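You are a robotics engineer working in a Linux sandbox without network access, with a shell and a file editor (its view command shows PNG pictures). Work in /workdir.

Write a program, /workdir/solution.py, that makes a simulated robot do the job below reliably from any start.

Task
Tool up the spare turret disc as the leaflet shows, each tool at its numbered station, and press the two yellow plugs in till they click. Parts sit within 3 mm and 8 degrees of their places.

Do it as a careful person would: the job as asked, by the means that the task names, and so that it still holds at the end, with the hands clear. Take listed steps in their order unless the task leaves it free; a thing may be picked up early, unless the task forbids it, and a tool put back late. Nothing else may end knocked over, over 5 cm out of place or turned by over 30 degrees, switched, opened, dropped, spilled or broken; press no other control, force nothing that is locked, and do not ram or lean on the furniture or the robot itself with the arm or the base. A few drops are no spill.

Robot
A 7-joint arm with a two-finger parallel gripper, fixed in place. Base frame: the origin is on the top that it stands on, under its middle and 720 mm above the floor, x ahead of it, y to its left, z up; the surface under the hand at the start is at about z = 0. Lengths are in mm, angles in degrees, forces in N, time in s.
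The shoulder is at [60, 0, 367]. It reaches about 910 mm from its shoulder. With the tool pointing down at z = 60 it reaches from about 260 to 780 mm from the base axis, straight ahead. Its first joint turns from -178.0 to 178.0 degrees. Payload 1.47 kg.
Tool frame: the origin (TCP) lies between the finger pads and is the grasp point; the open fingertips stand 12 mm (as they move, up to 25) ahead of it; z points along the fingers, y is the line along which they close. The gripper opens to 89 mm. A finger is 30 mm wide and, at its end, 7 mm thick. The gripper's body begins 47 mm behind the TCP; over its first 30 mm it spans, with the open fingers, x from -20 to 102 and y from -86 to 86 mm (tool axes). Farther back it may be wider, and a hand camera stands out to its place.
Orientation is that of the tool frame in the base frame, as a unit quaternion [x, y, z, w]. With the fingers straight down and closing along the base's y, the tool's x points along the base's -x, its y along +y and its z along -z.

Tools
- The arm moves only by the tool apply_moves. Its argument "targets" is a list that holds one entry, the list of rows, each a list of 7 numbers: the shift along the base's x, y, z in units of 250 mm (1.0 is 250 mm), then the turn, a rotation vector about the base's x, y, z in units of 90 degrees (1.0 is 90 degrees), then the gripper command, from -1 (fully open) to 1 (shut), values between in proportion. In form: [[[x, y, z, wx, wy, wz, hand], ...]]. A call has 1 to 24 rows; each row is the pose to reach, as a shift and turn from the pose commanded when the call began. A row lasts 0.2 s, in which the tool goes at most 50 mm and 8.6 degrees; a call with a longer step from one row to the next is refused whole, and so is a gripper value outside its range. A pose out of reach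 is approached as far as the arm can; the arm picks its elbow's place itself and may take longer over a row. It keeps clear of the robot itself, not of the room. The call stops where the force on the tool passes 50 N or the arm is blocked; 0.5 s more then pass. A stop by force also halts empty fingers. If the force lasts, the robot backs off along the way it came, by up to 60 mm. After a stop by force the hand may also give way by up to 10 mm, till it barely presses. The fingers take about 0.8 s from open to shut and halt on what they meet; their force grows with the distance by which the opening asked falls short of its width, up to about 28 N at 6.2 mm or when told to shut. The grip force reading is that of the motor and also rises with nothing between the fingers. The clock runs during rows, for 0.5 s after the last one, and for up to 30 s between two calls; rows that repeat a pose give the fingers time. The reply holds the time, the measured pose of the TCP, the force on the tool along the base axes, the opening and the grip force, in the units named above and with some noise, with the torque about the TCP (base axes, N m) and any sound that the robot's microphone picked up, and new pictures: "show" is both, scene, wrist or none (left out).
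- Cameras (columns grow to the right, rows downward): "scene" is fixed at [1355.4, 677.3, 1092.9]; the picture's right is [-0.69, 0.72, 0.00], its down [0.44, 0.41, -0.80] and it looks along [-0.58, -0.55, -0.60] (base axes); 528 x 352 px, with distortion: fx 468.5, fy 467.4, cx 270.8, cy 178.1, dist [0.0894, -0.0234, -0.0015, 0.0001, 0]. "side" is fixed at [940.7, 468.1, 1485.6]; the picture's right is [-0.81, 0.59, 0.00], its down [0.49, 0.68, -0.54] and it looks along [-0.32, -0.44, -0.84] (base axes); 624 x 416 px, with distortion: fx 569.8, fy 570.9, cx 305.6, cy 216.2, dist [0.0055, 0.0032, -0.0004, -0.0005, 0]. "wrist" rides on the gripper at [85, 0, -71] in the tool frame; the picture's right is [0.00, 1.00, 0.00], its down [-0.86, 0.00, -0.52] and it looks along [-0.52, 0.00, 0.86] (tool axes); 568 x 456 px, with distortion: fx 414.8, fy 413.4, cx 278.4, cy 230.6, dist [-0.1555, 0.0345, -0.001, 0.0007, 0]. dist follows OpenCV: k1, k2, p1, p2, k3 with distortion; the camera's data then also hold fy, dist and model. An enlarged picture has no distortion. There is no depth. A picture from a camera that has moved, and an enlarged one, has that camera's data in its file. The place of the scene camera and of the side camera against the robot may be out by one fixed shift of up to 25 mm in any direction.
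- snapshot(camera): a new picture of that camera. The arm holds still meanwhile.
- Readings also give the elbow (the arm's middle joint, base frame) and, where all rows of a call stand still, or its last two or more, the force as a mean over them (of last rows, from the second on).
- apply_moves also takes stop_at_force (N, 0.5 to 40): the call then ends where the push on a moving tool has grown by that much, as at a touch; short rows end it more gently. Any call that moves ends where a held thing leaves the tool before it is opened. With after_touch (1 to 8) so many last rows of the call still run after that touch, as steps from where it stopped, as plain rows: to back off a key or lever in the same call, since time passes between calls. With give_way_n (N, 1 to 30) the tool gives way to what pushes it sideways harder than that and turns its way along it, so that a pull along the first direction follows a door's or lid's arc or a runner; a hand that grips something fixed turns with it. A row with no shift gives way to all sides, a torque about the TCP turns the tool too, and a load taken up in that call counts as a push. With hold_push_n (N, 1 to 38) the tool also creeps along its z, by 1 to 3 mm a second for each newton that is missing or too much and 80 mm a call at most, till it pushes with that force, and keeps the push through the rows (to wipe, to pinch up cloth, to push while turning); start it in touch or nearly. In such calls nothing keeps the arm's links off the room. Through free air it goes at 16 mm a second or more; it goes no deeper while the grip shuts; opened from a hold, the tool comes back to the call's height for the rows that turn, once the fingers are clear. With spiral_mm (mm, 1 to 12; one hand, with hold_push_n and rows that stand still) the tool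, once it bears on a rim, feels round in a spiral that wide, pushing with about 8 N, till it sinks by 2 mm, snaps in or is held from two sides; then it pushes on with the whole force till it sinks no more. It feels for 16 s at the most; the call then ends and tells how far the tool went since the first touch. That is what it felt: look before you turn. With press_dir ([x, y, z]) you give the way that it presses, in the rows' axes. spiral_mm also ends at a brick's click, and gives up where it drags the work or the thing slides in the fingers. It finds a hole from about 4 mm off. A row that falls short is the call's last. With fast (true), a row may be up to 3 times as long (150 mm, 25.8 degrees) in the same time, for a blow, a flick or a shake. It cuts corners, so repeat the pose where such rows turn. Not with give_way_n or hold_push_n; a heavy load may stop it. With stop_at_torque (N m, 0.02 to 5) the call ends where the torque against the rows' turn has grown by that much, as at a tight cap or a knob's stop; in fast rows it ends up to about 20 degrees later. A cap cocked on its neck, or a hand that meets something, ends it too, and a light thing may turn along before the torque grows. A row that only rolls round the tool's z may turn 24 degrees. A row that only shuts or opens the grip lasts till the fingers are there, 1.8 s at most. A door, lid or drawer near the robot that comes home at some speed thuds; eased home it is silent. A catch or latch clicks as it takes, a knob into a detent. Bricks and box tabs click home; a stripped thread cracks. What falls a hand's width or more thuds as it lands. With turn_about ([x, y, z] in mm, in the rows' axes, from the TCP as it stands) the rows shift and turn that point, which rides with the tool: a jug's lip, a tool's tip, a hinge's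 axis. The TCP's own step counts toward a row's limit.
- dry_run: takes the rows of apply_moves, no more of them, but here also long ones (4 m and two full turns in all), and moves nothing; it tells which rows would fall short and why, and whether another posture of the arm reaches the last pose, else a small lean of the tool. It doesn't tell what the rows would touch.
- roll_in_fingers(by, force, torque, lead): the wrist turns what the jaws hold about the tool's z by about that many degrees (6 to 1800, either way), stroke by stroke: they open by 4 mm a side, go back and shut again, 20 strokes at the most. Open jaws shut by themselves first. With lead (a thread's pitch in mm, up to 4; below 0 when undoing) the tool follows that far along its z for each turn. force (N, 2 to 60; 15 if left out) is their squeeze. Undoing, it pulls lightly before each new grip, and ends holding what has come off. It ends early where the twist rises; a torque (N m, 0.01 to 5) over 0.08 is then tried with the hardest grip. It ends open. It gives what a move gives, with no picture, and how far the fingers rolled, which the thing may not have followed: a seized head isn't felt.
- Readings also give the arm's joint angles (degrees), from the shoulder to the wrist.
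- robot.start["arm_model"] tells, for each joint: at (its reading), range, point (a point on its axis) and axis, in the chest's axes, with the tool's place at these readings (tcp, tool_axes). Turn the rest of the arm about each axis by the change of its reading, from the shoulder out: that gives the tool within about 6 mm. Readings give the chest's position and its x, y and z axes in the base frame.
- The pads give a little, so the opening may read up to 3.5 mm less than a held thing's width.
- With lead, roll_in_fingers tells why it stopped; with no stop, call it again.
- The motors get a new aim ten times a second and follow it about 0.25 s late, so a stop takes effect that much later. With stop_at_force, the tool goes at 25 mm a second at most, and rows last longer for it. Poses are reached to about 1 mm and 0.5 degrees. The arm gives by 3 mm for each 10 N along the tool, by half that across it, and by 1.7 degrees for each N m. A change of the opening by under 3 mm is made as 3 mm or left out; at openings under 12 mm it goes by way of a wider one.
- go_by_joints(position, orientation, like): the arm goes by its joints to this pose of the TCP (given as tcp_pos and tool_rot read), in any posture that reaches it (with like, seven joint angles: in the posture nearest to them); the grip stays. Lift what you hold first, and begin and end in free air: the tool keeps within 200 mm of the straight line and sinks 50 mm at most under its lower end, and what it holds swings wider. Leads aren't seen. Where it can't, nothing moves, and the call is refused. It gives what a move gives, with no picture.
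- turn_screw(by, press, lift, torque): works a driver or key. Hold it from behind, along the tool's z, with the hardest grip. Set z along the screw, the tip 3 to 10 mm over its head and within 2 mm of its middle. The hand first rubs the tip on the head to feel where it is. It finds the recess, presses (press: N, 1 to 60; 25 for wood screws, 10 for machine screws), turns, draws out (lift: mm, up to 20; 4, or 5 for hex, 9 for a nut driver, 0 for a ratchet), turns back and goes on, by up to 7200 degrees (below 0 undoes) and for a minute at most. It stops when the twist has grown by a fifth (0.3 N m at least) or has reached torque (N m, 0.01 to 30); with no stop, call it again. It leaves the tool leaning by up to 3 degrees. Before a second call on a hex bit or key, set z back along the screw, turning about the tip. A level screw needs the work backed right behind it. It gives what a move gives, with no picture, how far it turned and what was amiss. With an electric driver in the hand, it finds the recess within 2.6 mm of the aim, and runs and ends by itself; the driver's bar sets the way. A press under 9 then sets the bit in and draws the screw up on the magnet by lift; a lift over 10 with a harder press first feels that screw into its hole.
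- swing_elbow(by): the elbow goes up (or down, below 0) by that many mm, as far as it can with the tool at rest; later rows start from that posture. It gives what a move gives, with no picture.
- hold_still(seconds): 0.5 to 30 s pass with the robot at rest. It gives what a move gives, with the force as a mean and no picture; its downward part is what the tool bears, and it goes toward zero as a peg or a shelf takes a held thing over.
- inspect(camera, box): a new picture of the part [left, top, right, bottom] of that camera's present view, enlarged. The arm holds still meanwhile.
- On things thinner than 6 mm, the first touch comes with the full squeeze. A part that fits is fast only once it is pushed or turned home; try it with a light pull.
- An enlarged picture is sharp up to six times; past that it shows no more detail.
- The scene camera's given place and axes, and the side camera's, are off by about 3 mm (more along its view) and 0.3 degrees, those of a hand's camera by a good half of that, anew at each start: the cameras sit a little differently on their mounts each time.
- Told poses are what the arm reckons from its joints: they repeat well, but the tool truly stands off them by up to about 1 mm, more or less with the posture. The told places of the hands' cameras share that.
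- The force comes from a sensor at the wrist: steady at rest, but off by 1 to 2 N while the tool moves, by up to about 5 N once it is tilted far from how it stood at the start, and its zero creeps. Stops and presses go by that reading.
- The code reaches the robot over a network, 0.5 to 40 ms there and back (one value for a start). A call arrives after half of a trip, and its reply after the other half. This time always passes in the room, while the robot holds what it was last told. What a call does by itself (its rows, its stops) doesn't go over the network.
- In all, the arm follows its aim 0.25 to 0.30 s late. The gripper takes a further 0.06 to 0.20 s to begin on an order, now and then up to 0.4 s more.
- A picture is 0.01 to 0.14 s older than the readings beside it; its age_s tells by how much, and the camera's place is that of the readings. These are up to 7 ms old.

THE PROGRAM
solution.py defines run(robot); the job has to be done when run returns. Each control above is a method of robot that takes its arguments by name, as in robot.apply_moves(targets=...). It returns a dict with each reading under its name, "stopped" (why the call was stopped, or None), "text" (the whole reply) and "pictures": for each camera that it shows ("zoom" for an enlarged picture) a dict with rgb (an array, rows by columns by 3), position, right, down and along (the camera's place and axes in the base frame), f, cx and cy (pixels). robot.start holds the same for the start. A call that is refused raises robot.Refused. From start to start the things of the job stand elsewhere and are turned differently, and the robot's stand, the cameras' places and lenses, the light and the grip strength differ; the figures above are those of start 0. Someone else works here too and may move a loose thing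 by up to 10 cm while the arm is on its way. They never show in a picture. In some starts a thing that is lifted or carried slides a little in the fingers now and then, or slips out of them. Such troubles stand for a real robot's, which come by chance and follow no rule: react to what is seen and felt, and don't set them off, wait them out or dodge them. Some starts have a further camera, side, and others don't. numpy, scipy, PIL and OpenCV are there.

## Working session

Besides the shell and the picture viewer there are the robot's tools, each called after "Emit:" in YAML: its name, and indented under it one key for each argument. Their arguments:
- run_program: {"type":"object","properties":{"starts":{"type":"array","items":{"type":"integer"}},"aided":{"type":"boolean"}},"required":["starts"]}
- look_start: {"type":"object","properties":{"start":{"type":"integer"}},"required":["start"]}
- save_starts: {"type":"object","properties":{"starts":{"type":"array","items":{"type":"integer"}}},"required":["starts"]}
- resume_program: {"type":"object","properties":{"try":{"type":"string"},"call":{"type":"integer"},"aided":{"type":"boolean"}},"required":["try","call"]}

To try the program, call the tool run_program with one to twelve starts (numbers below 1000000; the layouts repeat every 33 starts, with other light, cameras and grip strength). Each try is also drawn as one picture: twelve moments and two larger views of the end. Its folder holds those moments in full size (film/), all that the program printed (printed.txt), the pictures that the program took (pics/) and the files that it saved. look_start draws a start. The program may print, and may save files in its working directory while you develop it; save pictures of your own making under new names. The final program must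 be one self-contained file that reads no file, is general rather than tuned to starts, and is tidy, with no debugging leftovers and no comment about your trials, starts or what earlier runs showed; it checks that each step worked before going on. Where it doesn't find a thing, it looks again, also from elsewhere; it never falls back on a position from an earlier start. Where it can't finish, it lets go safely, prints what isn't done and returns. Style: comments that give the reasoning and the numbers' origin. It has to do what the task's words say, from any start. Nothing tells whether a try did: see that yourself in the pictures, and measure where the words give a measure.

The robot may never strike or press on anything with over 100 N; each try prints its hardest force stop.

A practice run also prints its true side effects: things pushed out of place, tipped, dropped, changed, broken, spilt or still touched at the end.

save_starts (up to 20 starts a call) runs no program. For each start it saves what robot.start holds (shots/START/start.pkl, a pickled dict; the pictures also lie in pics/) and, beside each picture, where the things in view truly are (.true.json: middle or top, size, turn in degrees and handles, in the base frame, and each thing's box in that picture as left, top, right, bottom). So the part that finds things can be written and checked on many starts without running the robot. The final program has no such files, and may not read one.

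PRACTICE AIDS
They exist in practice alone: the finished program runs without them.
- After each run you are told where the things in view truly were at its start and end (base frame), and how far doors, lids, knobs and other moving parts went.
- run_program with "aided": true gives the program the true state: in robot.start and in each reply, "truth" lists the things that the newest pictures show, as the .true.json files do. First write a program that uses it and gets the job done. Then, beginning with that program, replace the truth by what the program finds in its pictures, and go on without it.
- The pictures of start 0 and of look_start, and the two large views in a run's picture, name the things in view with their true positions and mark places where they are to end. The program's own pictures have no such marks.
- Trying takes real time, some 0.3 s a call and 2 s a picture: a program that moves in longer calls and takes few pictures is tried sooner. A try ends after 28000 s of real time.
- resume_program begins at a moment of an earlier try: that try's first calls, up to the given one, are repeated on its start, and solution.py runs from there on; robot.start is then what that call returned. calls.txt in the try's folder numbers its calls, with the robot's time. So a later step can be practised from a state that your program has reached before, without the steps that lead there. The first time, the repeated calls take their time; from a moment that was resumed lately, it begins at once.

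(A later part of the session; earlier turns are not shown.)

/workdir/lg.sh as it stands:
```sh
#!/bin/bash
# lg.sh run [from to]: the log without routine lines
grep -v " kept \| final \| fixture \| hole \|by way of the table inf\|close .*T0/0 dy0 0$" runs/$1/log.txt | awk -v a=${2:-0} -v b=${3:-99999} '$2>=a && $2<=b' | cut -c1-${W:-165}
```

```bash
cd /workdir && ./lg.sh 015_start5 60 290 | cut -c1-200 | grep -v "hover\|^.*gap [0-9.]* \["; sed -n '/^ 4[89] /,/^ 56 /p' runs/015_start5/moves.txt | cut -c1-260
```

```text
 45   82.4 held (0.69 (0.55 533.14)) choice 0 0.00 moved [0.1 0.0 -1.4] 0.23 ERR [-1.0 1.9 1.3] T0/1
 47   84.0 held (0.69 (0.47 471.52)) choice 0 0.00 moved [-0.2 0.0 -0.2] 0.04 ERR [-1.3 1.3 0.8] T0/0
 48   85.5 aim [0.6 -0.6] short 0.00
 49   87.4 left 11.88 yellow[410.0, -6.0, 76.0] y-158 T0
 50   90.8   .. the tool went since the first touch: [0.1, 0.5, -6.5] stopped in row 8: it sank and bears again, or is held from two sides; the commanded pose is now
 50   90.8 left after spiral 4.98
 51   92.9 left after push 1.89 0
 54   95.9 after False 0.85 543.74 yellow[411.0, -5.0, 58.0] y-158 T4
 58  102.2     close plug [411  -5  58] e[0.1 0.2 2.0] T4/4 dy0 (812.25 0.78 0.76)
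 58  102.2 ==== plug at station 4
 62  112.4     close plug [689 349  39] e[-1.1 2.6 4.3] T0/0 dy0 (1047.48 0.85 0.63)
 66  121.3     close plug [411  -5  58] e[-0.3 0.3 1.8] T3/4 dy0 (805.65 0.68 0.77)
 66  121.3 direct inf
 66  121.3 by way of the table 1.49 3.49
 66  121.3 grasp 18 [0.0 0.0 46.2] lean 3.66 0.00 gap 36.00 36.00 short 0.00 [0 12 -1 150 -2 21 6] [-63 30 0 132 0 18 -3]
 75  144.4 held (0.76 (0.72 542.25)) choice 0 0.00 moved [-0.2 0.1 -0.5] -0.12 ERR [1.2 1.5 1.6] T0/2
 79  152.0 ==== plug at station 4
 84  162.6     close plug [689 349  39] e[-1.9 2.9 4.4] T0/0 dy0 (927.72 0.85 0.48)
 84  162.6 direct 1.71
 84  162.6 grasp 18 [-3.3 0.0 46.0] lean 7.50 7.50 gap 36.00 36.00 short 0.00 [29 64 0 62 0 46 -3] [-2 12 1 160 1 1 -2]
 93  180.8 held (0.66 (0.56 487.29)) choice 0 0.00 moved [-0.1 -0.1 -2.7] -0.31 ERR [-0.3 0.8 1.8] T0/1
 95  182.4 held (0.66 (0.48 421.50)) choice 0 0.00 moved [-0.2 0.0 -0.5] 0.28 ERR [-0.1 1.9 1.4] T0/1
 96  184.0 aim [0.1 0.6] short 0.00
 97  185.4 left 12.08 yellow[410.0, -7.0, 76.0] y-167 T1
 98  189.3   .. the tool went since the first touch: [-0.3, 0.4, -6.9] stopped in row 8: it sank and bears again, or is held from two sides; the commanded pose is no
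 98  189.3 left after spiral 5.19
 99  190.9   .. heard: snap stopped in row 1: the force on the tool changed by as much as was asked; the commanded pose now lies on the row's line, as far along as t
 99  190.9 left after push -2.10 1
102  194.4 after True 0.85 521.96 yellow[410.0, -5.0, 55.0] y-168 T1
102  194.4 ==== plug at station 8
106  202.0     close plug [ 258 -402   17] e[1.7 1.8 0.8] T0/0 dy0 (1545.00 0.98 0.73)
106  202.0 direct 1.46
106  202.0 grasp 18 [3.3 -0.0 46.0] lean 7.50 7.50 gap 36.00 36.00 short 0.00 [-63 32 -0 124 -0 31 -1] [27 20 -0 138 -1 30 -3]
115  221.4 held (0.64 (0.62 487.53)) choice 0 0.00 moved [-0.5 -0.3 0.7] -0.63 ERR [-1.1 -0.9 1.8] T0/1
117  223.1 held (0.63 (0.56 452.18)) choice 0 0.00 moved [-0.0 0.0 -0.0] 0.07 ERR [-0.8 -0.8 1.5] T0/1
118  225.2 aim [0.5 0.3] short 0.00
119  226.6 left 12.67 yellow[410.0, 174.0, 76.0] y-120 T1
120  229.9   .. the tool went since the first touch: [0.0, 1.3, -7.2] stopped in row 8: it sank and bears again, or is held from two sides; the commanded pose is now
120  229.9 left after spiral 5.47
121  231.6   .. heard: snap stopped in row 1: the force on the tool changed by as much as was asked; the commanded pose now lies on the row's line, as far along as t
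121  231.6 left after push -1.62 2
124  234.4 after True 0.96 492.51 yellow[410.0, 175.0, 53.0] y-121 T0
124  234.4 ==== square holder at station 2
128  241.4     close square holder [676 119  33] e[0.2 1.0 1.6] T0/0 dy0 (3985.48 0.84 0.58)
128  241.4 direct 1.29
128  241.4 grasp 42 [1.0 -25.2 55.9] lean 0.00 0.00 gap 60.00 60.00 short 0.00 [8 51 0 87 0 42 68] [23 6 0 167 0 7 -68]
138  263.2 held (0.69 (0.85 1583.60)) choice 0 0.00 moved [0.0 -0.5 -0.6] -0.22 ERR [-1.2 -0.5 1.5] T0/0
140  265.1 held (0.72 (0.84 1596.11)) choice 0 0.00 moved [0.0 -0.1 -0.1] 0.08 ERR [-1.2 0.1 1.1] T0/0
141  267.5 aim [0.5 0.1] short 0.00
142  268.9 left 28.69 square[306.0, 83.0, 92.0] y179 T0
143  273.8   .. the tool went since the first touch: [-0.7, 2.0, -28.6] stopped in row 8: it sank and bears again, or is held from two sides; the commanded pose is n
143  273.8 left after spiral 1.40
146  276.8 after True 0.90 2240.51 square[305.0, 85.0, 53.0] y178 T0
146  276.8 ==== square holder at station 6
150  284.1     close square holder [411 315  14] e[-0.5 0.2 0.8] T55/54 dy0 (4267.21 0.81 0.63)
150  284.1 direct inf
150  284.1 TROUBLE the hand can't get at the square holder
 48   85.5 2 [1.3 0.4 -4.3] [0.1 0.0 -0.0]  -> [410.4, -4.4, 102.1] [0.2, 0.5, 0.0] 17.9 [41 11 -38 153 20 20 -16]
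 49   87.4 1 [0.0 0.0 -21.7] [-0.0 0.0 0.0] {'stop_at_force': 8} -> [410.1, -3.6, 95.3] [0.2, 0.7, 0.2] 17.9 [40 12 -36 153 23 19 -18] stopped in row 1: the force on the tool changed by as much as was asked; the commanded pose now lies on the row's line, as fa
 50   90.8 8 [0.0 0.0 0.0] [0.0 0.0 0.0] {'hold_push_n': 10, 'spiral_mm': 4, 'press_dir': [0, 0, -1]} -> [411.0, -3.2, 88.4] [0.6, 0.7, 0.7] 17.9 [37 14 -33 152 27 18 -21] the tool went since the first touch: [0.1, 0.5, -6.5] stopped in row 8: it sank and bear
 51   92.9 1 [0.0 0.0 -19.0] [0.0 0.0 0.0] {'stop_at_force': 30} -> [412.7, -3.5, 85.3] [1.5, 1.0, 1.1] 17.9 [36 15 -31 152 29 17 -22] stopped in row 1: the force on the tool changed by as much as was asked; the commanded pose now lies on the row's line, as fa
 52   94.2 1 [0.0 0.0 0.0] [0.0 0.0 0.0]  -> [411.2, -2.9, 84.7] [0.3, 0.4, -0.1] 35.5 [36 15 -31 152 28 18 -22]
 53   95.9 5 [0.0 0.0 75.0] [0.0 0.0 -0.0]  -> [411.1, -3.2, 159.7] [0.1, 0.6, -0.2] 35.5 [43 -5 -45 153 -5 31 3]
 55   98.8 joints [-2 -1 0 145 -0 36 6] [4 -1 -5 145 -0 36 6] [0.6 -0.0 -0.5] 
 57  102.2 12 [-16.0 70.1 -13.2] [-8.8 13.7 79.4]  -> [430.1, 59.8, 170.0] [0.1, 0.4, 0.6] 89.0 [12 4 3 141 -18 45 -44]
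 59  108.8 13 [201.7 213.5 -31.2] [67.5 -33.1 -15.1]  -> [631.9, 273.0, 139.2] [1.1, 1.2, -1.3] 89.0 [-36 70 58 122 -11 -21 -64]
 61  112.4 10 [55.4 78.6 38.5] [-32.0 32.1 -19.1]  -> [686.8, 352.3, 177.8] [0.5, 0.2, -0.6] 89.0 [25 49 6 75 -5 42 -3]
 63  117.0 12 [-241.0 -352.4 5.6] [-5.5 14.0 -25.4]  -> [445.5, -0.4, 183.2] [0.4, 0.5, -0.5] 89.0 [4 -1 -4 145 0 36 -9]
 65  121.3 13 [-12.9 -70.1 -13.5] [8.1 13.9 -79.8]  -> [433.1, -71.3, 169.4] [0.2, 0.6, -0.5] 89.0 [-4 5 -12 139 18 46 41]
 67  129.4 11 [-20.6 67.0 -0.5] [-8.2 -8.9 66.9]  -> [412.4, -3.6, 169.0] [0.3, 0.5, -0.2] 35.8 [4 -3 -4 149 -2 37 6]
 69  134.2 2 [0.2 -0.6 -80.1] [-0.0 0.1 -0.1] {'stop_at_force': 7} -> [412.7, -4.7, 88.5] [0.1, 0.5, 0.2] 35.8 [3 12 -3 150 -0 21 4]
 70  135.5 1 [0.0 0.0 0.0] [0.0 0.0 0.0]  -> [412.9, -4.4, 88.9] [0.0, 2.0, 0.6] 17.9 [3 12 -3 150 -0 21 4]
 71  137.1 4 [0.0 0.0 35.0] [-0.0 0.0 0.0]  -> [412.4, -4.1, 123.8] [0.1, 0.6, -0.4] 17.9 [3 5 -4 150 -1 28 5]
 72  138.9 2 [0.0 0.0 18.3] [-0.0 -0.0 0.0]  -> [412.9, -4.2, 142.5] [0.2, 0.4, -0.3] 17.9 [3 2 -4 150 -1 32 5]
 73  143.1 12 [-152.8 -395.9 -1.7] [-1.0 -3.6 -55.6]  -> [261.1, -399.7, 140.2] [-0.1, 0.7, -0.2] 17.9 [-31 17 -32 133 16 34 -15]
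 74  144.4 3 [-1.0 -0.4 -54.4] [-0.3 -0.2 -0.3]  -> [259.2, -400.1, 86.1] [0.2, 0.5, -0.2] 17.9 [-36 26 -25 132 26 26 -22]
 76  147.4 2 [1.0 -0.0 -27.9] [-0.1 0.3 0.3]  -> [260.0, -400.7, 58.2] [0.2, 0.5, 0.0] 17.9 [-39 30 -22 131 29 22 -24]
 77  149.0 1 [0.0 0.0 -18.0] [0.0 0.0 0.0] {'stop_at_force': 4} -> [260.1, -400.6, 47.3] [0.0, 0.6, 0.6] 17.9 [-40 32 -20 131 30 21 -25] stopped in row 1: the force on the tool changed by as much as was asked; the commanded pose now lies on the row's line, as 
 78  150.3 1 [0.0 0.0 0.0] [0.0 0.0 0.0]  -> [260.1, -400.6, 47.2] [0.1, 0.5, 0.0] 35.5 [-40 32 -20 131 30 21 -25]
 79  152.0 5 [0.0 0.0 75.0] [0.0 0.0 0.0]  -> [259.7, -400.6, 122.2] [0.2, 0.4, -0.2] 35.5 [-32 20 -30 133 19 30 -18]
 80  155.4 13 [370.3 233.2 132.2] [-26.6 -21.3 61.1]  -> [631.0, -166.7, 254.9] [0.6, 1.3, 0.4] 89.0 [-1 14 -14 127 4 6 -21]
 81  159.6 13 [-9.5 450.4 -115.2] [23.1 -23.1 47.8]  -> [620.3, 283.2, 138.8] [1.4, 1.1, -1.1] 89.0 [-18 57 39 124 -19 -38 -33]
 83  162.6 9 [68.6 68.8 39.8] [-26.4 36.3 -19.0]  -> [689.0, 352.0, 179.6] [0.5, 0.4, -0.5] 89.0 [31 48 -2 75 -0 41 4]
 85  166.7 3 [-4.7 -1.8 -27.1] [-3.4 7.1 6.4]  -> [684.4, 349.8, 151.4] [0.1, 0.4, -0.2] 35.8 [29 56 1 63 -0 53 -3]
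 87  171.5 2 [1.5 -0.3 -78.9] [0.0 -0.1 0.2] {'stop_at_force': 7} -> [686.4, 349.8, 72.8] [0.2, 0.1, -0.1] 35.8 [28 65 1 61 -1 47 -3]
 88  172.8 1 [0.0 0.0 0.0] [0.0 0.0 0.0]  -> [686.3, 349.6, 73.6] [0.3, 0.3, 0.2] 17.9 [28 64 1 61 -1 47 -3]
 89  174.4 4 [0.0 0.0 35.0] [0.0 -0.0 0.0]  -> [686.2, 349.3, 107.8] [0.1, 0.6, -0.3] 17.9 [28 60 1 63 -1 50 -3]
 90  175.7 2 [0.0 0.0 33.6] [0.0 -0.0 0.0]  -> [686.0, 349.7, 141.4] [0.2, 0.4, -0.6] 17.9 [28 57 1 63 -1 52 -3]
 91  179.7 13 [-278.4 -355.5 -0.0] [0.0 -0.1 -31.9]  -> [407.8, -5.9, 141.5] [0.5, 0.7, -0.1] 17.9 [11 -3 -12 161 -1 15 -1]
 92  180.8 2 [-0.2 0.1 -20.1] [-0.1 0.3 0.1]  -> [407.3, -5.7, 121.3] [0.4, 0.6, -0.1] 17.9 [12 2 -12 160 3 11 -4]
 94  182.4 2 [-0.1 1.4 -12.3] [-0.1 -0.5 0.1]  -> [407.5, -4.8, 109.6] [0.2, 0.6, 0.0] 17.9 [11 5 -10 160 8 7 -7]
 96  184.0 2 [0.2 0.7 -5.1] [-0.1 0.3 0.1]  -> [407.9, -3.2, 104.0] [0.2, 0.4, -0.2] 17.9 [12 6 -11 160 6 7 -6]
 97  185.4 1 [0.0 0.0 -21.5] [0.0 0.0 0.0] {'stop_at_force': 8} -> [408.3, -2.9, 97.6] [0.3, 0.3, -0.5] 17.9 [11 8 -10 160 9 5 -7] stopped in row 1: the force on the tool changed by as much as was asked; the commanded pose now lies on the row's line, as far al
 98  189.3 8 [0.0 0.0 0.0] [0.0 0.0 0.0] {'hold_push_n': 10, 'spiral_mm': 4, 'press_dir': [0, 0, -1]} -> [408.0, -2.7, 90.7] [0.8, 0.9, 0.0] 17.9 [9 10 -7 160 11 3 -9] the tool went since the first touch: [-0.3, 0.4, -6.9] stopped in row 8: it sank and bears a
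 99  190.9 1 [0.0 0.0 -19.2] [0.0 0.0 -0.0] {'stop_at_force': 30} -> [409.2, -3.0, 83.4] [1.8, 0.0, -5.5] 17.9 [7 12 -4 159 13 2 -11] heard: snap stopped in row 1: the force on the tool changed by as much as was asked; the commanded pose now lies on the row's 
100  192.7 1 [0.0 0.0 0.0] [0.0 0.0 0.0]  -> [409.3, -3.0, 83.4] [-0.1, 0.2, -0.3] 35.5 [7 12 -4 159 13 2 -11]
101  194.4 5 [0.0 0.0 75.0] [0.0 0.0 0.0]  -> [407.9, -2.6, 160.0] [0.6, 0.5, -0.5] 35.5 [14 -8 -16 160 -6 19 4]
103  198.0 12 [-117.9 -417.5 -11.5] [2.5 7.5 -33.4]  -> [290.0, -420.1, 148.8] [0.0, 0.4, -0.2] 88.3 [-29 22 -33 126 20 38 -43]
105  202.0 joints [-68 16 0 130 0 34 65] [-65 16 -3 130 2 34 64] [-0.2 -0.7 0.1] 
107  207.0 11 [26.2 24.5 -21.8] [7.8 -1.0 71.0]  -> [261.3, -402.9, 126.3] [-0.3, 0.5, -0.4] 36.5 [-73 21 10 126 -6 41 2]
109  211.3 2 [-0.5 -0.8 -79.5] [0.2 -0.1 -0.2] {'stop_at_force': 7} -> [261.4, -403.1, 47.8] [-0.1, 0.5, -0.4] 36.5 [-71 33 7 124 -8 31 4]
110  213.2 1 [0.0 0.0 0.0] [0.0 0.0 0.0]  -> [261.5, -403.8, 47.8] [-0.3, 0.6, -0.3] 17.9 [-71 33 7 124 -8 31 4]
111  214.8 4 [0.0 0.0 35.0] [0.0 -0.0 0.0]  -> [261.1, -403.2, 82.4] [-0.3, 0.4, -0.9] 17.9 [-71 27 8 125 -6 35 3]
112  216.1 3 [0.0 0.0 59.6] [0.0 -0.0 0.0]  -> [261.1, -403.1, 142.5] [-0.3, 0.3, -0.6] 17.9 [-72 19 8 125 -4 44 2]
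113  220.3 17 [150.1 578.9 0.9] [0.1 0.0 92.8]  -> [410.8, 176.0, 143.3] [0.2, 0.3, -0.1] 17.9 [-24 15 50 138 -19 41 10]
114  221.4 2 [0.4 -0.2 -21.3] [-0.2 0.1 -0.2]  -> [410.9, 175.4, 121.5] [-0.2, 0.9, -0.2] 17.9 [-21 20 46 137 -24 39 13]
116  223.1 2 [0.8 -0.2 -15.2] [0.2 -0.8 -0.0]  -> [411.9, 175.4, 106.1] [-0.3, 0.7, -0.2] 17.9 [-19 22 43 138 -27 36 16]
118  225.2 2 [-0.3 -0.0 -4.8] [-0.0 -0.1 0.1]  -> [412.2, 175.6, 101.9] [-0.4, 0.7, -0.2] 17.9 [-18 23 42 137 -28 36 17]
119  226.6 1 [0.0 0.0 -22.6] [-0.0 0.0 0.0] {'stop_at_force': 8} -> [412.9, 176.0, 95.0] [-1.0, 2.3, 1.7] 17.9 [-17 24 41 137 -29 35 18] stopped in row 1: the force on the tool changed by as much as was asked; the commanded pose now lies on the row's line, as 
120  229.9 8 [0.0 0.0 0.0] [0.0 0.0 0.0] {'hold_push_n': 10, 'spiral_mm': 4, 'press_dir': [0, 0, -1]} -> [412.7, 177.5, 87.8] [0.3, 1.3, 0.9] 17.9 [-15 25 39 137 -31 34 19] the tool went since the first touch: [0.0, 1.3, -7.2] stopped in row 8: it sank and bea
121  231.6 1 [0.0 0.0 -19.5] [0.0 0.0 0.0] {'stop_at_force': 30} -> [413.3, 177.6, 80.7] [-0.2, 0.6, 1.4] 17.9 [-14 26 38 136 -32 34 20] heard: snap stopped in row 1: the force on the tool changed by as much as was asked; the commanded pose now lies on the row
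122  232.7 1 [0.0 0.0 0.0] [0.0 0.0 0.0]  -> [413.1, 177.6, 80.5] [-0.2, 0.8, -0.1] 35.5 [-14 26 38 136 -32 34 20]
123  234.4 5 [0.0 0.0 75.0] [0.0 0.0 0.0]  -> [412.3, 177.6, 154.8] [-0.4, 0.4, -0.3] 35.5 [-23 12 50 138 -15 42 8]
125  236.9 joints [8 44 -0 81 -0 55 65] [8 44 -0 81 0 55 65] [0.3 -0.5 -0.1] 
127  241.4 15 [6.3 55.3 0.1] [-0.0 -0.0 100.1]  -> [702.1, 145.0, 163.9] [0.1, 0.4, -0.6] 88.3 [1 49 18 75 -16 59 -22]
129  246.7 15 [-25.4 -53.8 -25.8] [0.3 -0.0 -103.1]  -> [676.7, 90.8, 137.6] [-0.3, 0.4, -0.3] 59.5 [10 42 -3 88 3 49 67]
131  251.0 2 [-0.6 0.6 -79.5] [-0.3 0.2 0.2] {'stop_at_force': 7} -> [676.0, 91.6, 57.7] [-0.4, 0.7, -0.1] 59.5 [11 51 -3 87 3 41 67]
132  253.3 1 [0.0 0.0 0.0] [0.0 0.0 0.0]  -> [676.0, 91.5, 58.0] [-0.2, 0.6, -0.2] 42.9 [11 51 -3 87 3 41 66]
133  254.8 4 [0.0 0.0 35.0] [0.0 0.0 0.0]  -> [676.0, 91.8, 92.9] [-0.3, 0.5, -5.2] 42.9 [10 47 -1 88 1 45 68]
134  256.2 3 [0.0 0.0 57.8] [-0.0 0.0 0.0]  -> [675.7, 91.6, 150.4] [-0.1, 0.4, -5.1] 42.9 [10 41 -2 88 1 51 68]
135  259.1 11 [-168.7 36.0 9.1] [0.3 0.2 78.6]  -> [507.6, 127.6, 159.9] [0.2, 0.6, -4.9] 42.9 [0 15 15 129 -6 37 1]
136  262.1 11 [-189.5 -19.2 -9.3] [-0.1 -0.6 71.5]  -> [317.9, 108.2, 150.6] [-0.3, 0.4, -5.1] 42.9 [7 -16 18 167 11 28 -75]
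137  263.2 2 [0.2 0.2 -20.0] [-0.4 0.2 0.1]  -> [318.3, 108.7, 130.6] [-0.5, 0.4, -4.8] 42.9 [6 -10 19 167 8 23 -74]
139  265.1 2 [0.6 0.3 -14.4] [0.3 0.2 -0.4]  -> [318.4, 109.0, 116.1] [-0.4, 0.8, -4.8] 42.9 [5 -6 20 167 7 19 -72]
141  267.5 2 [0.6 0.5 -4.8] [0.1 0.2 0.1]  -> [319.3, 109.6, 111.9] [0.0, 0.3, -4.9] 42.9 [4 -4 20 167 6 17 -72]
142  268.9 1 [0.0 0.0 -38.6] [0.0 0.0 0.0] {'stop_at_force': 8} -> [318.6, 110.3, 105.0] [-1.0, 1.6, -4.3] 42.9 [4 -2 20 167 4 15 -70] stopped in row 1: the force on the tool changed by as much as was asked; the commanded pose now lies on the row's line, as fa
143  273.8 8 [0.0 0.0 0.0] [0.0 0.0 0.0] {'hold_push_n': 10, 'spiral_mm': 4, 'press_dir': [0, 0, -1]} -> [317.8, 112.5, 76.0] [-0.6, 1.2, -2.4] 42.9 [10 7 10 164 -26 10 -44] the tool went since the first touch: [-0.7, 2.0, -28.6] stopped in row 8: it sank and 
144  275.1 1 [0.0 0.0 0.0] [0.0 0.0 0.0]  -> [317.8, 112.4, 76.0] [-0.3, 0.6, -0.1] 59.5 [10 7 10 164 -25 11 -45]
145  276.8 5 [0.0 0.0 75.0] [-0.0 -0.0 0.0]  -> [317.9, 112.4, 151.1] [-0.2, 0.7, -0.4] 59.5 [12 -15 15 166 1 29 -64]
147  279.6 8 [100.7 234.9 -9.4] [3.6 0.1 -12.4]  -> [418.6, 347.3, 141.2] [-0.2, 0.5, -0.4] 88.3 [26 23 18 122 -12 37 -25]
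149  284.1 15 [25.0 -49.3 0.5] [-0.3 0.1 -100.1]  -> [444.0, 297.9, 142.3] [-0.4, 0.6, -0.2] 89.0 [38 20 -0 125 -0 36 61]
151  291.1 5 [0.0 0.0 50.0] [0.0 0.0 0.0]  -> [443.9, 298.0, 192.3] [-0.3, 0.4, -0.2] 89.0 [38 14 -0 123 -0 43 61]
152  292.6 3 [-0.6 2.3 -47.0] [0.3 -0.1 -1.4]  -> [443.1, 299.9, 144.5] [0.0, 0.4, -0.3] 88.3 [38 20 -0 125 0 35 62]
154  296.6 15 [-23.6 50.2 0.8] [-0.3 -0.1 99.9]  -> [419.3, 350.9, 146.0] [-0.1, 0.4, -0.3] 89.0 [26 23 19 121 -12 38 -23]
< truncated lines 135-261 >
....2, 0.8, 2.6] 27.5 [-17 28 39 126 -31 43 -2]
346  724.2 1 [0.0 0.0 0.0] [0.0 0.0 0.0]  -> [474.8, 151.1, 110.4] [0.0, 1.2, 0.3] 46.1 [-17 28 39 126 -31 43 -2]
347  725.9 5 [0.0 0.0 75.0] [0.0 -0.0 -0.0]  -> [475.2, 151.1, 185.6] [-0.2, 0.8, -0.1] 46.1 [-23 17 45 126 -20 51 -10]
349  728.2 joints [20 10 -0 126 -0 44 -8] [20 10 0 126 0 44 -8] [0.1 0.1 0.8] 
351  732.2 15 [-20.8 -51.3 -0.8] [0.2 0.2 -99.8]  -> [483.4, 113.8, 207.2] [0.0, 0.6, -0.1] 89.0 [23 4 -8 133 1 42 86]
353  740.6 10 [-203.4 -275.5 -56.8] [-0.3 -0.0 -3.6]  -> [280.1, -161.5, 149.6] [0.1, 0.8, -0.5] 89.0 [-10 -18 -31 168 -20 29 53]
355  743.7 joints [-20 1 -0 151 -9 42 -17] [-14 1 -6 151 -9 42 -17] [0.6 0.3 0.2] 
357  753.6 9 [-64.1 -10.2 8.8] [-5.3 -14.5 -50.4]  -> [275.0, -131.8, 145.1] [-0.3, 0.7, -0.2] 46.1 [-29 -20 -3 172 -2 28 16]
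358  754.7 2 [0.8 0.5 -17.1] [-0.3 0.1 0.1]  -> [275.4, -130.7, 128.9] [-0.1, 0.6, -0.4] 46.1 [-29 -15 -3 173 -2 22 16]
360  758.9 2 [0.6 -0.7 -80.9] [0.1 -0.0 0.1] {'stop_at_force': 7} -> [276.5, -131.6, 47.9] [-0.2, 0.9, 0.0] 46.1 [-32 13 2 170 5 -3 11]
361  760.8 1 [0.0 0.0 0.0] [0.0 0.0 0.0]  -> [276.7, -131.7, 47.9] [-0.3, 0.9, 0.1] 27.2 [-31 13 1 170 5 -3 11]
362  762.3 4 [0.0 0.0 35.0] [0.0 -0.0 -0.0]  -> [276.6, -131.8, 82.8] [-0.4, 0.8, -1.0] 27.2 [-27 1 -4 172 1 7 14]
363  763.7 3 [0.0 0.0 58.6] [0.0 0.0 0.0]  -> [276.2, -131.8, 141.6] [0.0, 0.9, -1.1] 27.2 [-28 -19 -5 172 -4 26 17]
364  766.0 8 [76.6 151.9 17.3] [0.1 0.0 46.6]  -> [353.5, 20.1, 158.6] [-0.2, 0.8, -1.0] 27.2 [-2 -14 6 164 3 30 1]
366  767.7 2 [-0.1 1.1 -17.5] [-0.3 0.3 -0.2]  -> [353.3, 21.7, 140.5] [-0.4, 0.6, -0.8] 27.2 [-2 -10 6 164 3 26 2]
368  769.3 2 [0.4 -0.4 -4.2] [-0.3 -0.2 -0.2]  -> [353.5, 20.6, 136.9] [0.0, 0.9, -0.8] 27.2 [-2 -9 7 164 2 25 2]
369  771.2 1 [0.0 0.0 -26.7] [-0.0 0.0 0.0] {'stop_at_force': 8} -> [353.7, 21.6, 110.1] [-0.3, 1.9, -1.4] 27.2 [-3 -2 7 164 -0 18 4]
370  772.5 1 [0.0 0.0 0.0] [0.0 0.0 0.0]  -> [353.8, 20.5, 109.8] [-0.2, 0.7, -0.4] 46.4 [-3 -2 7 164 -0 18 4]
371  774.2 5 [0.0 0.0 75.0] [0.0 0.0 0.0]  -> [353.8, 20.7, 185.7] [0.0, 0.7, -0.1] 46.4 [-1 -19 6 163 3 37 2]
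373  775.7 2 [28.5 -0.2 21.7] [0.3 -0.3 0.1]  -> [382.4, 20.5, 207.0] [0.1, 0.9, -0.2] 89.0 [-2 -17 6 156 2 40 2]
375  779.2 12 [-25.0 67.2 -13.3] [-10.6 12.9 79.6]  -> [356.5, 87.9, 193.0] [0.2, 0.9, 0.0] 89.0 [12 -11 12 153 -14 48 -47]
377  789.8 16 [-126.7 -280.5 -26.2] [-0.1 -0.2 -103.8]  -> [230.4, -192.4, 167.2] [-0.6, 0.9, -0.3] 89.0 [-26 -13 -19 158 -13 49 -12]
379  793.3 10 [-55.5 -41.3 -0.4] [-0.2 -0.0 -60.0]  -> [174.9, -233.9, 166.6] [-0.3, 0.7, -0.3] 89.0 [-40 -13 -28 158 -2 49 18]
381  803.0 joints [-56 -25 0 168 -1 51 -3] [-58 -25 2 168 -0 51 -4] [-0.2 -0.2 0.2] 
383  807.2 2 [0.0 -0.1 -80.2] [0.1 0.1 -0.0] {'stop_at_force': 7} -> [169.1, -167.7, 87.2] [-0.2, 1.2, -0.3] 43.2 [-58 -3 1 170 -2 28 -3]
384  809.3 1 [0.0 0.0 0.0] [0.0 0.0 0.0]  -> [169.4, -167.8, 87.3] [-0.9, 0.8, -0.1] 24.3 [-58 -2 1 170 -2 28 -2]
385  810.8 4 [0.0 0.0 35.0] [0.0 0.0 0.0]  -> [169.8, -168.3, 121.9] [-0.6, 0.6, -1.3] 24.3 [-57 -13 1 170 -2 38 -2]
386  812.1 3 [0.0 0.0 53.5] [0.0 0.0 0.0]  -> [169.3, -168.2, 175.5] [-0.4, 1.1, -1.7] 24.3 [-56 -26 0 168 -1 54 -3]
387  815.1 11 [306.2 189.4 29.0] [0.1 -0.2 52.8]  -> [476.0, 21.7, 204.4] [-0.7, 0.9, -0.9] 24.3 [-26 12 30 123 -6 61 7]
389  816.7 2 [-2.0 -1.4 -17.8] [-0.5 -0.2 -0.1]  -> [473.1, 19.7, 186.8] [-0.9, 0.9, -0.9] 24.3 [-26 14 29 125 -7 58 8]
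391  818.3 2 [0.6 1.1 -5.3] [-0.0 -0.1 0.0]  -> [473.6, 20.9, 181.4] [-0.7, 1.0, -1.1] 24.3 [-25 15 29 125 -8 57 8]
392  821.2 2 [0.0 0.0 -47.9] [0.0 0.0 0.0] {'stop_at_force': 8} -> [474.6, 21.4, 138.6] [0.7, 1.2, 0.2] 24.3 [-24 20 27 126 -11 51 11] stopped in row 2: the force on the tool changed by as much as was asked; the commanded pose now lies on the row's line, as fa
393  838.6 8 [0.0 0.0 0.0] [0.0 0.0 0.0] {'hold_push_n': 12, 'spiral_mm': 2, 'press_dir': [0, 0, -1]} -> [474.9, 20.5, 137.9] [0.9, 3.1, 5.6] 24.3 [-22 20 25 126 -10 51 10] the tool went since the first touch: [0.3, -0.7, -0.7]
394  840.8 1 [0.0 0.0 0.0] [0.0 0.0 0.0]  -> [474.7, 20.6, 137.9] [-0.7, 1.1, -0.2] 42.2 [-22 20 25 126 -10 51 10]
395  842.6 5 [0.0 0.0 75.0] [-0.0 -0.0 0.0]  -> [472.6, 19.5, 209.8] [-0.2, 1.0, 0.0] 42.2 [-23 11 27 124 -5 62 6]
397  844.7 joints [-40 -10 0 157 -0 48 -1] [-39 -10 -2 157 -1 48 0] [-0.3 -0.2 0.1] 
399  847.8 10 [-64.0 -23.8 -0.1] [0.1 0.0 -59.7]  -> [195.3, -193.4, 162.8] [0.0, 0.8, -0.9] 89.0 [-52 -18 -10 165 8 46 31]
401  853.4 4 [11.6 64.4 -1.7] [-0.3 0.2 16.8]  -> [206.5, -130.0, 161.2] [-0.7, 1.0, -0.7] 29.4 [-45 -28 -5 172 8 48 28]
402  854.6 2 [0.4 1.0 -13.3] [0.4 -0.2 -0.1]  -> [207.6, -128.2, 147.9] [-0.4, 0.8, -0.7] 29.4 [-44 -24 -5 172 9 44 27]
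404  858.8 2 [-0.7 -0.9 -80.0] [-0.2 -0.1 -0.0] {'stop_at_force': 7} -> [207.4, -129.6, 68.5] [-0.3, 0.6, -0.5] 29.4 [-36 2 -7 171 30 21 10]
405  860.4 1 [0.0 0.0 0.0] [0.0 0.0 0.0]  -> [207.1, -129.3, 68.2] [-0.2, 0.8, -0.6] 12.2 [-36 2 -7 171 30 20 10]
406  861.9 4 [0.0 0.0 35.0] [0.0 0.0 -0.0]  -> [207.0, -129.5, 103.1] [-0.3, 0.7, -1.4] 12.2 [-40 -10 -8 173 15 30 21]
407  863.3 3 [0.0 0.0 53.6] [-0.0 -0.0 0.0]  -> [206.6, -129.6, 156.9] [-0.4, 0.6, -1.4] 12.2 [-44 -27 -6 172 8 47 28]
408  867.6 18 [141.1 278.4 29.9] [-0.2 0.2 113.3]  -> [347.7, 149.4, 186.4] [-0.5, 0.7, -0.3] 12.2 [2 -3 26 144 1 54 -3]
410  869.2 2 [-0.1 -0.9 -18.7] [-0.1 0.1 -0.1]  -> [347.7, 148.3, 168.1] [-0.8, 0.9, -0.3] 12.2 [2 0 26 144 -1 51 -2]
412  870.8 2 [0.1 0.1 -5.4] [-0.2 -0.1 0.0]  -> [347.8, 148.5, 162.3] [-0.4, 1.1, -0.3] 12.2 [2 1 26 144 -2 50 -1]
413  873.1 1 [0.0 0.0 -37.7] [-0.0 0.0 0.0] {'stop_at_force': 8} -> [348.5, 149.6, 125.3] [0.8, 3.7, 0.8] 12.2 [2 8 25 145 -6 43 2]
414  874.4 1 [0.0 0.0 0.0] [0.0 0.0 0.0]  -> [347.6, 148.3, 125.2] [-0.5, 1.2, 0.1] 29.4 [2 8 25 146 -6 43 2]
415  876.1 5 [0.0 0.0 75.0] [0.0 0.0 0.0]  -> [347.8, 148.0, 200.1] [-0.3, 0.9, 0.4] 29.4 [2 -5 25 143 1 56 -4]
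417  878.0 joints [27 -13 0 149 -0 44 -1] [27 -13 1 148 0 44 -1] [-0.2 -0.0 0.5] 
419  881.5 12 [11.6 -70.8 -14.2] [3.2 16.0 -79.2]  -> [388.1, 93.5, 212.1] [-0.9, 0.7, -0.6] 89.0 [14 -8 -5 146 16 51 49]
421  888.6 7 [-113.4 -201.2 -1.0] [-10.3 -10.9 14.4]  -> [274.9, -107.7, 210.8] [-0.2, 0.8, -0.1] 89.0 [-10 -41 -19 170 -16 50 22]
423  892.5 12 [-59.8 -39.9 -13.4] [15.9 4.1 -79.3]  -> [215.1, -147.2, 197.6] [-0.3, 0.8, -0.4] 89.0 [-36 -39 -24 171 -1 52 63]
425  899.2 7 [31.3 57.8 -38.9] [-0.4 0.1 39.7]  -> [247.0, -89.6, 158.6] [-0.2, 0.7, -0.5] 30.1 [-16 -27 -22 172 0 45 42]
426  900.4 2 [-0.6 0.2 -11.3] [0.2 0.2 0.2]  -> [246.2, -88.9, 147.4] [-0.5, 1.1, -0.4] 30.1 [-15 -24 -23 172 1 42 41]
428  904.6 2 [0.7 0.9 -80.1] [0.1 -0.3 -0.4] {'stop_at_force': 7} -> [246.8, -88.4, 67.3] [-0.5, 0.3, -0.6] 30.1 [-0 4 -26 169 41 21 11]
429  905.9 1 [0.0 0.0 0.0] [0.0 0.0 0.0]  -> [246.7, -88.4, 67.4] [-0.5, 0.6, -0.2] 12.2 [-0 4 -26 169 41 21 11]
430  907.5 4 [0.0 0.0 35.0] [-0.0 -0.0 0.0]  -> [246.1, -88.3, 102.4] [-0.4, 0.6, -1.2] 12.2 [-3 -10 -33 173 10 28 33]
431  908.8 3 [0.0 0.0 54.4] [0.0 0.0 -0.0]  -> [246.5, -88.3, 156.9] [-0.3, 1.0, -1.2] 12.2 [-12 -27 -26 172 -2 44 44]
432  912.3 14 [228.6 237.5 28.9] [-0.0 0.2 92.2]  -> [475.2, 149.9, 185.5] [-0.8, 1.2, -0.8] 12.2 [21 17 -2 118 2 60 2]
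434  914.0 2 [-0.2 -0.9 -18.2] [-0.5 0.4 0.1]  -> [474.4, 148.4, 167.3] [-0.5, 1.2, -0.2] 12.2 [21 19 -2 118 2 58 2]
436  915.6 2 [0.7 0.8 -4.9] [-0.1 0.4 0.1]  -> [475.2, 148.6, 162.4] [-0.4, 0.9, -0.3] 12.2 [22 20 -2 118 2 58 3]
437  917.9 1 [0.0 0.0 -37.7] [0.0 -0.0 -0.0] {'stop_at_force': 8} -> [475.9, 149.8, 125.3] [1.1, 3.9, 0.3] 12.2 [23 25 -4 119 3 52 2]
438  919.2 1 [0.0 0.0 0.0] [0.0 0.0 0.0]  -> [475.1, 149.0, 124.2] [-0.6, 1.2, 0.4] 30.1 [23 25 -4 119 3 53 2]
439  920.9 5 [0.0 0.0 75.0] [0.0 0.0 0.0]  -> [476.0, 149.0, 200.0] [-0.4, 1.3, 0.3] 30.1 [23 16 -4 116 2 64 2]
441  923.0 2 [0.0 0.0 11.0] [0.0 0.0 0.0]  -> [475.4, 148.9, 210.9] [-0.6, 1.4, 0.1] 89.0 [23 15 -4 116 2 65 3]
442  924.5 4 [29.9 14.3 26.5] [5.8 -14.9 8.5]  -> [505.7, 163.9, 237.6] [-0.2, 0.7, 0.0] 89.0 [23 8 -3 123 1 50 -4]
444  928.5 15 [-24.5 -50.4 -0.2] [-0.4 -0.3 -99.9]  -> [480.7, 112.7, 237.4] [-0.2, 0.8, -0.1] 89.0 [23 0 -8 132 0 47 91]
446  934.5 8 [-186.1 -194.2 -41.1] [-0.0 0.2 1.0]  -> [294.9, -80.8, 195.9] [-0.1, 1.0, 0.3] 89.0 [1 -36 -24 170 -20 45 70]
448  938.5 15 [22.9 49.5 0.4] [0.4 0.1 100.1]  -> [317.9, -31.4, 196.8] [-0.1, 0.5, 0.0] 89.0 [27 -37 -40 167 -32 48 -9]
450  944.7 joints [-13 -22 -1 169 3 40 14] [-13 -22 -1 169 3 39 14] [0.0 -0.4 -0.3] 
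452  949.3 2 [-0.6 1.0 -79.7] [-0.1 0.2 0.2] {'stop_at_force': 7} -> [288.6, -48.9, 79.1] [-0.4, 0.9, 1.1] 30.1 [-10 1 -2 169 8 17 10] stopped in row 2: the force on the tool changed by as much as was asked; the commanded pose now lies on the row's line, as fa
453  950.6 1 [0.0 0.0 0.0] [0.0 0.0 0.0]  -> [288.4, -47.9, 79.1] [-0.5, 1.0, 0.8] 12.2 [-10 1 -2 170 8 17 10]
454  952.2 4 [0.0 0.0 35.0] [-0.0 -0.0 0.0]  -> [288.1, -48.5, 113.5] [-0.4, 0.9, -0.4] 12.2 [-11 -10 -2 170 4 27 13]
455  953.5 3 [0.0 0.0 54.4] [-0.0 -0.0 -0.0]  -> [288.0, -48.6, 168.3] [-0.4, 0.7, -0.9] 12.2 [-12 -24 -1 169 2 43 15]
456  955.5 6 [61.9 68.7 29.5] [0.3 -0.2 30.3]  -> [349.9, 20.8, 197.9] [-0.1, 1.0, -0.2] 12.2 [-0 -17 4 156 2 48 2]
458  957.2 2 [-0.7 0.2 -18.7] [-0.2 1.1 0.1]  -> [349.3, 20.5, 178.5] [-0.2, 1.1, -0.5] 12.2 [-0 -13 4 157 2 45 2]
460  958.7 2 [-0.0 0.4 -4.2] [-0.2 0.4 -0.4]  -> [349.8, 20.5, 175.0] [-0.5, 0.9, -0.4] 12.2 [-0 -12 4 156 2 44 2]
461  961.6 2 [0.0 0.0 -48.7] [0.0 0.0 0.0] {'stop_at_force': 8} -> [350.0, 21.1, 130.0] [-0.8, 0.8, 1.6] 12.2 [-0 -3 4 158 1 34 2] stopped in row 2: the force on the tool changed by as much as was asked; the commanded pose now lies on the row's line, as far al
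462  962.7 1 [0.0 0.0 0.0] [0.0 0.0 0.0]  -> [349.9, 21.1, 130.0] [-0.7, 0.9, 0.8] 30.1 [-0 -3 4 158 1 34 2]
463  964.5 5 [0.0 0.0 75.0] [0.0 0.0 0.0]  -> [349.7, 20.9, 205.2] [-0.2, 1.1, 0.0] 30.1 [-0 -17 4 154 2 51 2]
465  966.5 2 [0.0 0.0 21.6] [0.0 -0.0 0.0]  -> [349.2, 20.7, 227.0] [-0.3, 1.0, 0.2] 88.3 [-0 -20 4 153 2 56 2]
466  970.4 16 [60.2 63.6 63.0] [-8.3 -6.5 -106.5]  -> [410.0, 84.6, 289.3] [-0.2, 0.7, 0.2] 88.3 [-12 -21 24 142 10 57 112]
468  975.0 18 [-0.6 -0.3 0.7] [-0.0 0.3 120.0]  -> [409.1, 84.2, 290.7] [0.1, 0.8, -0.1] 88.3 [6 -19 7 142 2 57 -2]
470  979.6 18 [0.3 0.1 -0.7] [0.2 0.1 120.1]  -> [409.3, 84.1, 289.8] [-0.3, 1.0, -0.1] 88.3 [24 -19 -10 142 -4 56 -117]
472  983.6 9 [-20.7 260.2 -144.6] [-0.1 0.1 -6.9]  -> [388.2, 344.6, 144.7] [-0.1, 0.9, 0.1] 88.3 [40 18 7 127 -4 35 -78]
474  987.6 15 [54.1 -13.1 0.5] [0.1 -0.3 -100.1]  -> [443.1, 331.9, 145.2] [-0.2, 0.8, 0.2] 88.3 [53 23 -12 120 7 38 9]
476  994.4 5 [0.0 0.0 50.0] [0.0 0.0 0.0]  -> [442.9, 331.8, 195.4] [0.2, 1.1, 0.2] 88.3 [53 17 -13 119 5 44 11]
477  996.4 3 [-2.2 2.3 -50.1] [0.2 0.2 4.5]  -> [440.5, 333.2, 145.1] [-0.4, 1.1, -0.1] 88.3 [51 23 -10 120 7 37 5]
479 1000.4 15 [-54.4 9.4 0.2] [-0.1 -0.2 100.1]  -> [385.8, 343.0, 145.3] [0.2, 0.9, 0.1] 88.3 [39 18 7 128 -4 34 -82]
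481 1007.9 5 [0.0 0.0 50.0] [-0.0 0.0 0.0]  -> [386.0, 343.6, 195.3] [0.0, 1.3, 0.2] 88.3 [38 12 8 126 -2 42 -83]
482 1009.4 3 [7.7 4.1 -49.6] [-0.1 0.2 -13.8]  -> [394.0, 347.0, 146.3] [0.0, 1.0, 0.2] 88.3 [40 19 6 126 -3 36 -69]
484 1013.4 15 [50.7 -20.5 -0.6] [-0.1 -0.0 -99.9]  -> [444.4, 327.1, 145.6] [-0.3, 0.7, 0.4] 88.3 [52 23 -12 120 8 38 17]
486 1019.2 5 [0.0 0.0 50.0] [-0.0 -0.0 0.0]  -> [444.6, 326.8, 195.6] [0.1, 1.0, 0.4] 88.3 [53 17 -13 119 6 45 19]
487 1020.8 4 [-5.5 10.3 -50.1] [-0.0 -0.3 19.3]  -> [439.6, 337.0, 145.0] [-0.1, 1.0, 0.2] 88.3 [50 23 -9 120 5 38 1]
489 1024.8 15 [-13.1 -53.6 0.5] [0.2 -0.1 -100.0]  -> [426.5, 283.4, 145.8] [0.1, 1.0, 0.1] 88.3 [66 18 -28 130 15 35 90]
491 1031.1 5 [0.0 0.0 50.0] [-0.0 0.0 0.0]  -> [425.5, 283.2, 196.1] [0.1, 0.5, 0.2] 88.3 [68 11 -31 129 8 42 95]
492 1032.9 joints [38 19 0 126 0 35 73] [38 19 -0 126 0 35 73] [-0.1 -0.0 -0.1] 
494 1036.9 15 [-14.0 53.4 0.1] [0.0 -0.3 100.0]  -> [425.2, 348.4, 145.2] [0.3, 0.8, 0.2] 88.3 [26 23 18 120 -12 38 -13]
496 1043.2 5 [0.0 0.0 50.0] [0.0 -0.0 -0.0]  -> [424.8, 347.8, 195.1] [0.2, 0.7, 0.0] 88.3 [25 17 20 119 -8 44 -15]
497 1044.6 3 [7.7 -4.3 -49.8] [-0.0 0.4 -12.9]  -> [432.6, 344.1, 145.0] [0.1, 0.7, 0.1] 88.3 [27 24 16 120 -10 38 -2]
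499 1048.6 15 [1.6 -55.8 0.3] [-0.1 -0.2 -100.1]  -> [433.8, 288.2, 145.7] [0.1, 0.9, 0.2] 88.3 [40 18 -2 128 1 35 86]
501 1055.7 5 [0.0 0.0 50.0] [0.0 0.0 0.0]  -> [434.2, 288.0, 195.6] [0.4, 0.8, 0.5] 88.3 [40 11 -2 127 0 42 86]
502 1057.1 3 [2.9 3.1 -50.6] [0.1 0.3 6.5]  -> [437.3, 291.4, 145.3] [0.0, 0.9, 0.4] 88.3 [38 18 -1 127 1 35 79]
504 1061.2 15 [-8.2 54.3 -0.3] [0.0 -0.3 100.0]  -> [428.8, 345.9, 144.8] [0.2, 0.7, -0.3] 88.3 [26 24 18 120 -11 38 -8]
506 1067.4 5 [0.0 0.0 50.0] [0.0 -0.0 0.0]  -> [429.3, 345.4, 195.1] [0.1, 0.8, 0.0] 88.3 [25 18 19 119 -8 44 -10]
507 1068.8 3 [5.9 -4.4 -49.7] [-0.2 0.2 -12.6]  -> [435.0, 340.6, 144.5] [0.0, 0.8, 0.0] 88.3 [27 24 15 120 -10 38 4]
509 1072.9 15 [-3.9 -54.6 0.9] [0.1 0.1 -99.9]  -> [430.8, 286.9, 146.3] [0.1, 0.7, 0.0] 88.3 [40 17 -2 129 2 34 91]
511 1079.2 12 [53.8 -432.7 198.4] [-1.1 -7.6 -11.7]  -> [484.3, -146.3, 345.0] [-0.1, 0.5, -0.1] 88.3 [7 -11 -25 127 -5 56 50]
512 1082.3 12 [-357.4 -183.2 164.4] [-11.8 2.7 -13.5]  -> [126.5, -329.2, 509.1] [0.2, 0.9, 0.8] 88.3 [-20 -50 -31 122 -32 90 32]
514 1084.2 joints [-34 -38 0 124 -0 78 0] [-33 -38 -0 124 -1 79 1] [0.2 -0.0 -0.1] 
516 1086.8 8 [49.1 252.6 0.1] [0.3 -0.3 45.2]  -> [388.9, 67.0, 509.5] [0.5, 0.6, 0.3] 88.3 [-11 -40 14 124 12 80 -12]
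518 1089.4 8 [-143.0 213.4 -0.1] [-0.4 -0.2 44.8]  -> [246.0, 280.4, 510.1] [0.1, 0.7, -0.1] 88.3 [11 -45 26 123 24 84 -24]
520 1091.5 joints [61 -5 0 112 -0 45 0] [59 -5 3 112 0 46 0] [0.1 0.5 -0.5] 
522 1094.1 8 [209.4 -199.5 0.5] [0.2 -0.1 -30.0]  -> [536.4, 290.6, 458.2] [0.6, 0.9, -0.6] 88.3 [42 -6 -10 112 -1 45 1]
524 1096.9 8 [81.8 -276.3 -0.8] [-0.2 0.0 -30.0]  -> [618.1, 14.2, 457.2] [0.7, 1.0, 0.1] 88.3 [25 -6 -23 112 -4 45 2]
526 1099.6 8 [-67.6 -280.8 0.2] [-0.1 0.0 -30.0]  -> [550.6, -266.4, 457.1] [0.8, 1.2, 0.3] 88.3 [16 -7 -42 112 -8 46 6]
528 1102.3 joints [-59 -5 0 112 -0 45 0] [-60 -5 1 112 0 45 -1] [0.0 -0.2 0.3] 
530 1104.9 8 [-277.2 -81.7 -0.3] [0.0 0.1 -30.3]  -> [73.9, -557.5, 457.0] [0.3, 1.2, 1.0] 88.3 [-72 -6 -16 112 -2 46 2]
532 1108.1 8 [-280.5 67.2 0.4] [-0.1 0.1 -30.0]  -> [-206.7, -490.8, 457.6] [-0.3, 1.7, 0.8] 88.3 [-84 -6 -33 112 -6 46 4]
534 1110.0 joints [-124 -38 0 124 -0 78 0] [-120 -38 -2 125 -2 78 2] [0.4 0.9 -0.2] 
536 1131.2 11 [416.8 -3.7 -114.7] [7.1 -11.4 10.2]  -> [291.0, -283.2, 394.9] [0.1, 1.0, 1.0] 88.3 [-99 -37 37 133 24 72 42]
537 1134.1 11 [118.4 367.5 -104.9] [5.5 4.9 7.7]  -> [409.0, 83.3, 290.0] [-0.2, 0.6, -0.1] 88.3 [-66 -56 65 138 50 80 79]
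539 1136.9 joints [14 -19 0 142 -0 57 0] [13 -19 1 142 0 57 -0] [0.1 -0.2 -0.3] 
541 1141.5 18 [-0.1 0.2 0.3] [0.4 0.1 119.8]  -> [409.5, 84.3, 290.4] [-0.1, 0.8, 0.4] 88.3 [29 -19 -15 142 -6 57 -115]
```

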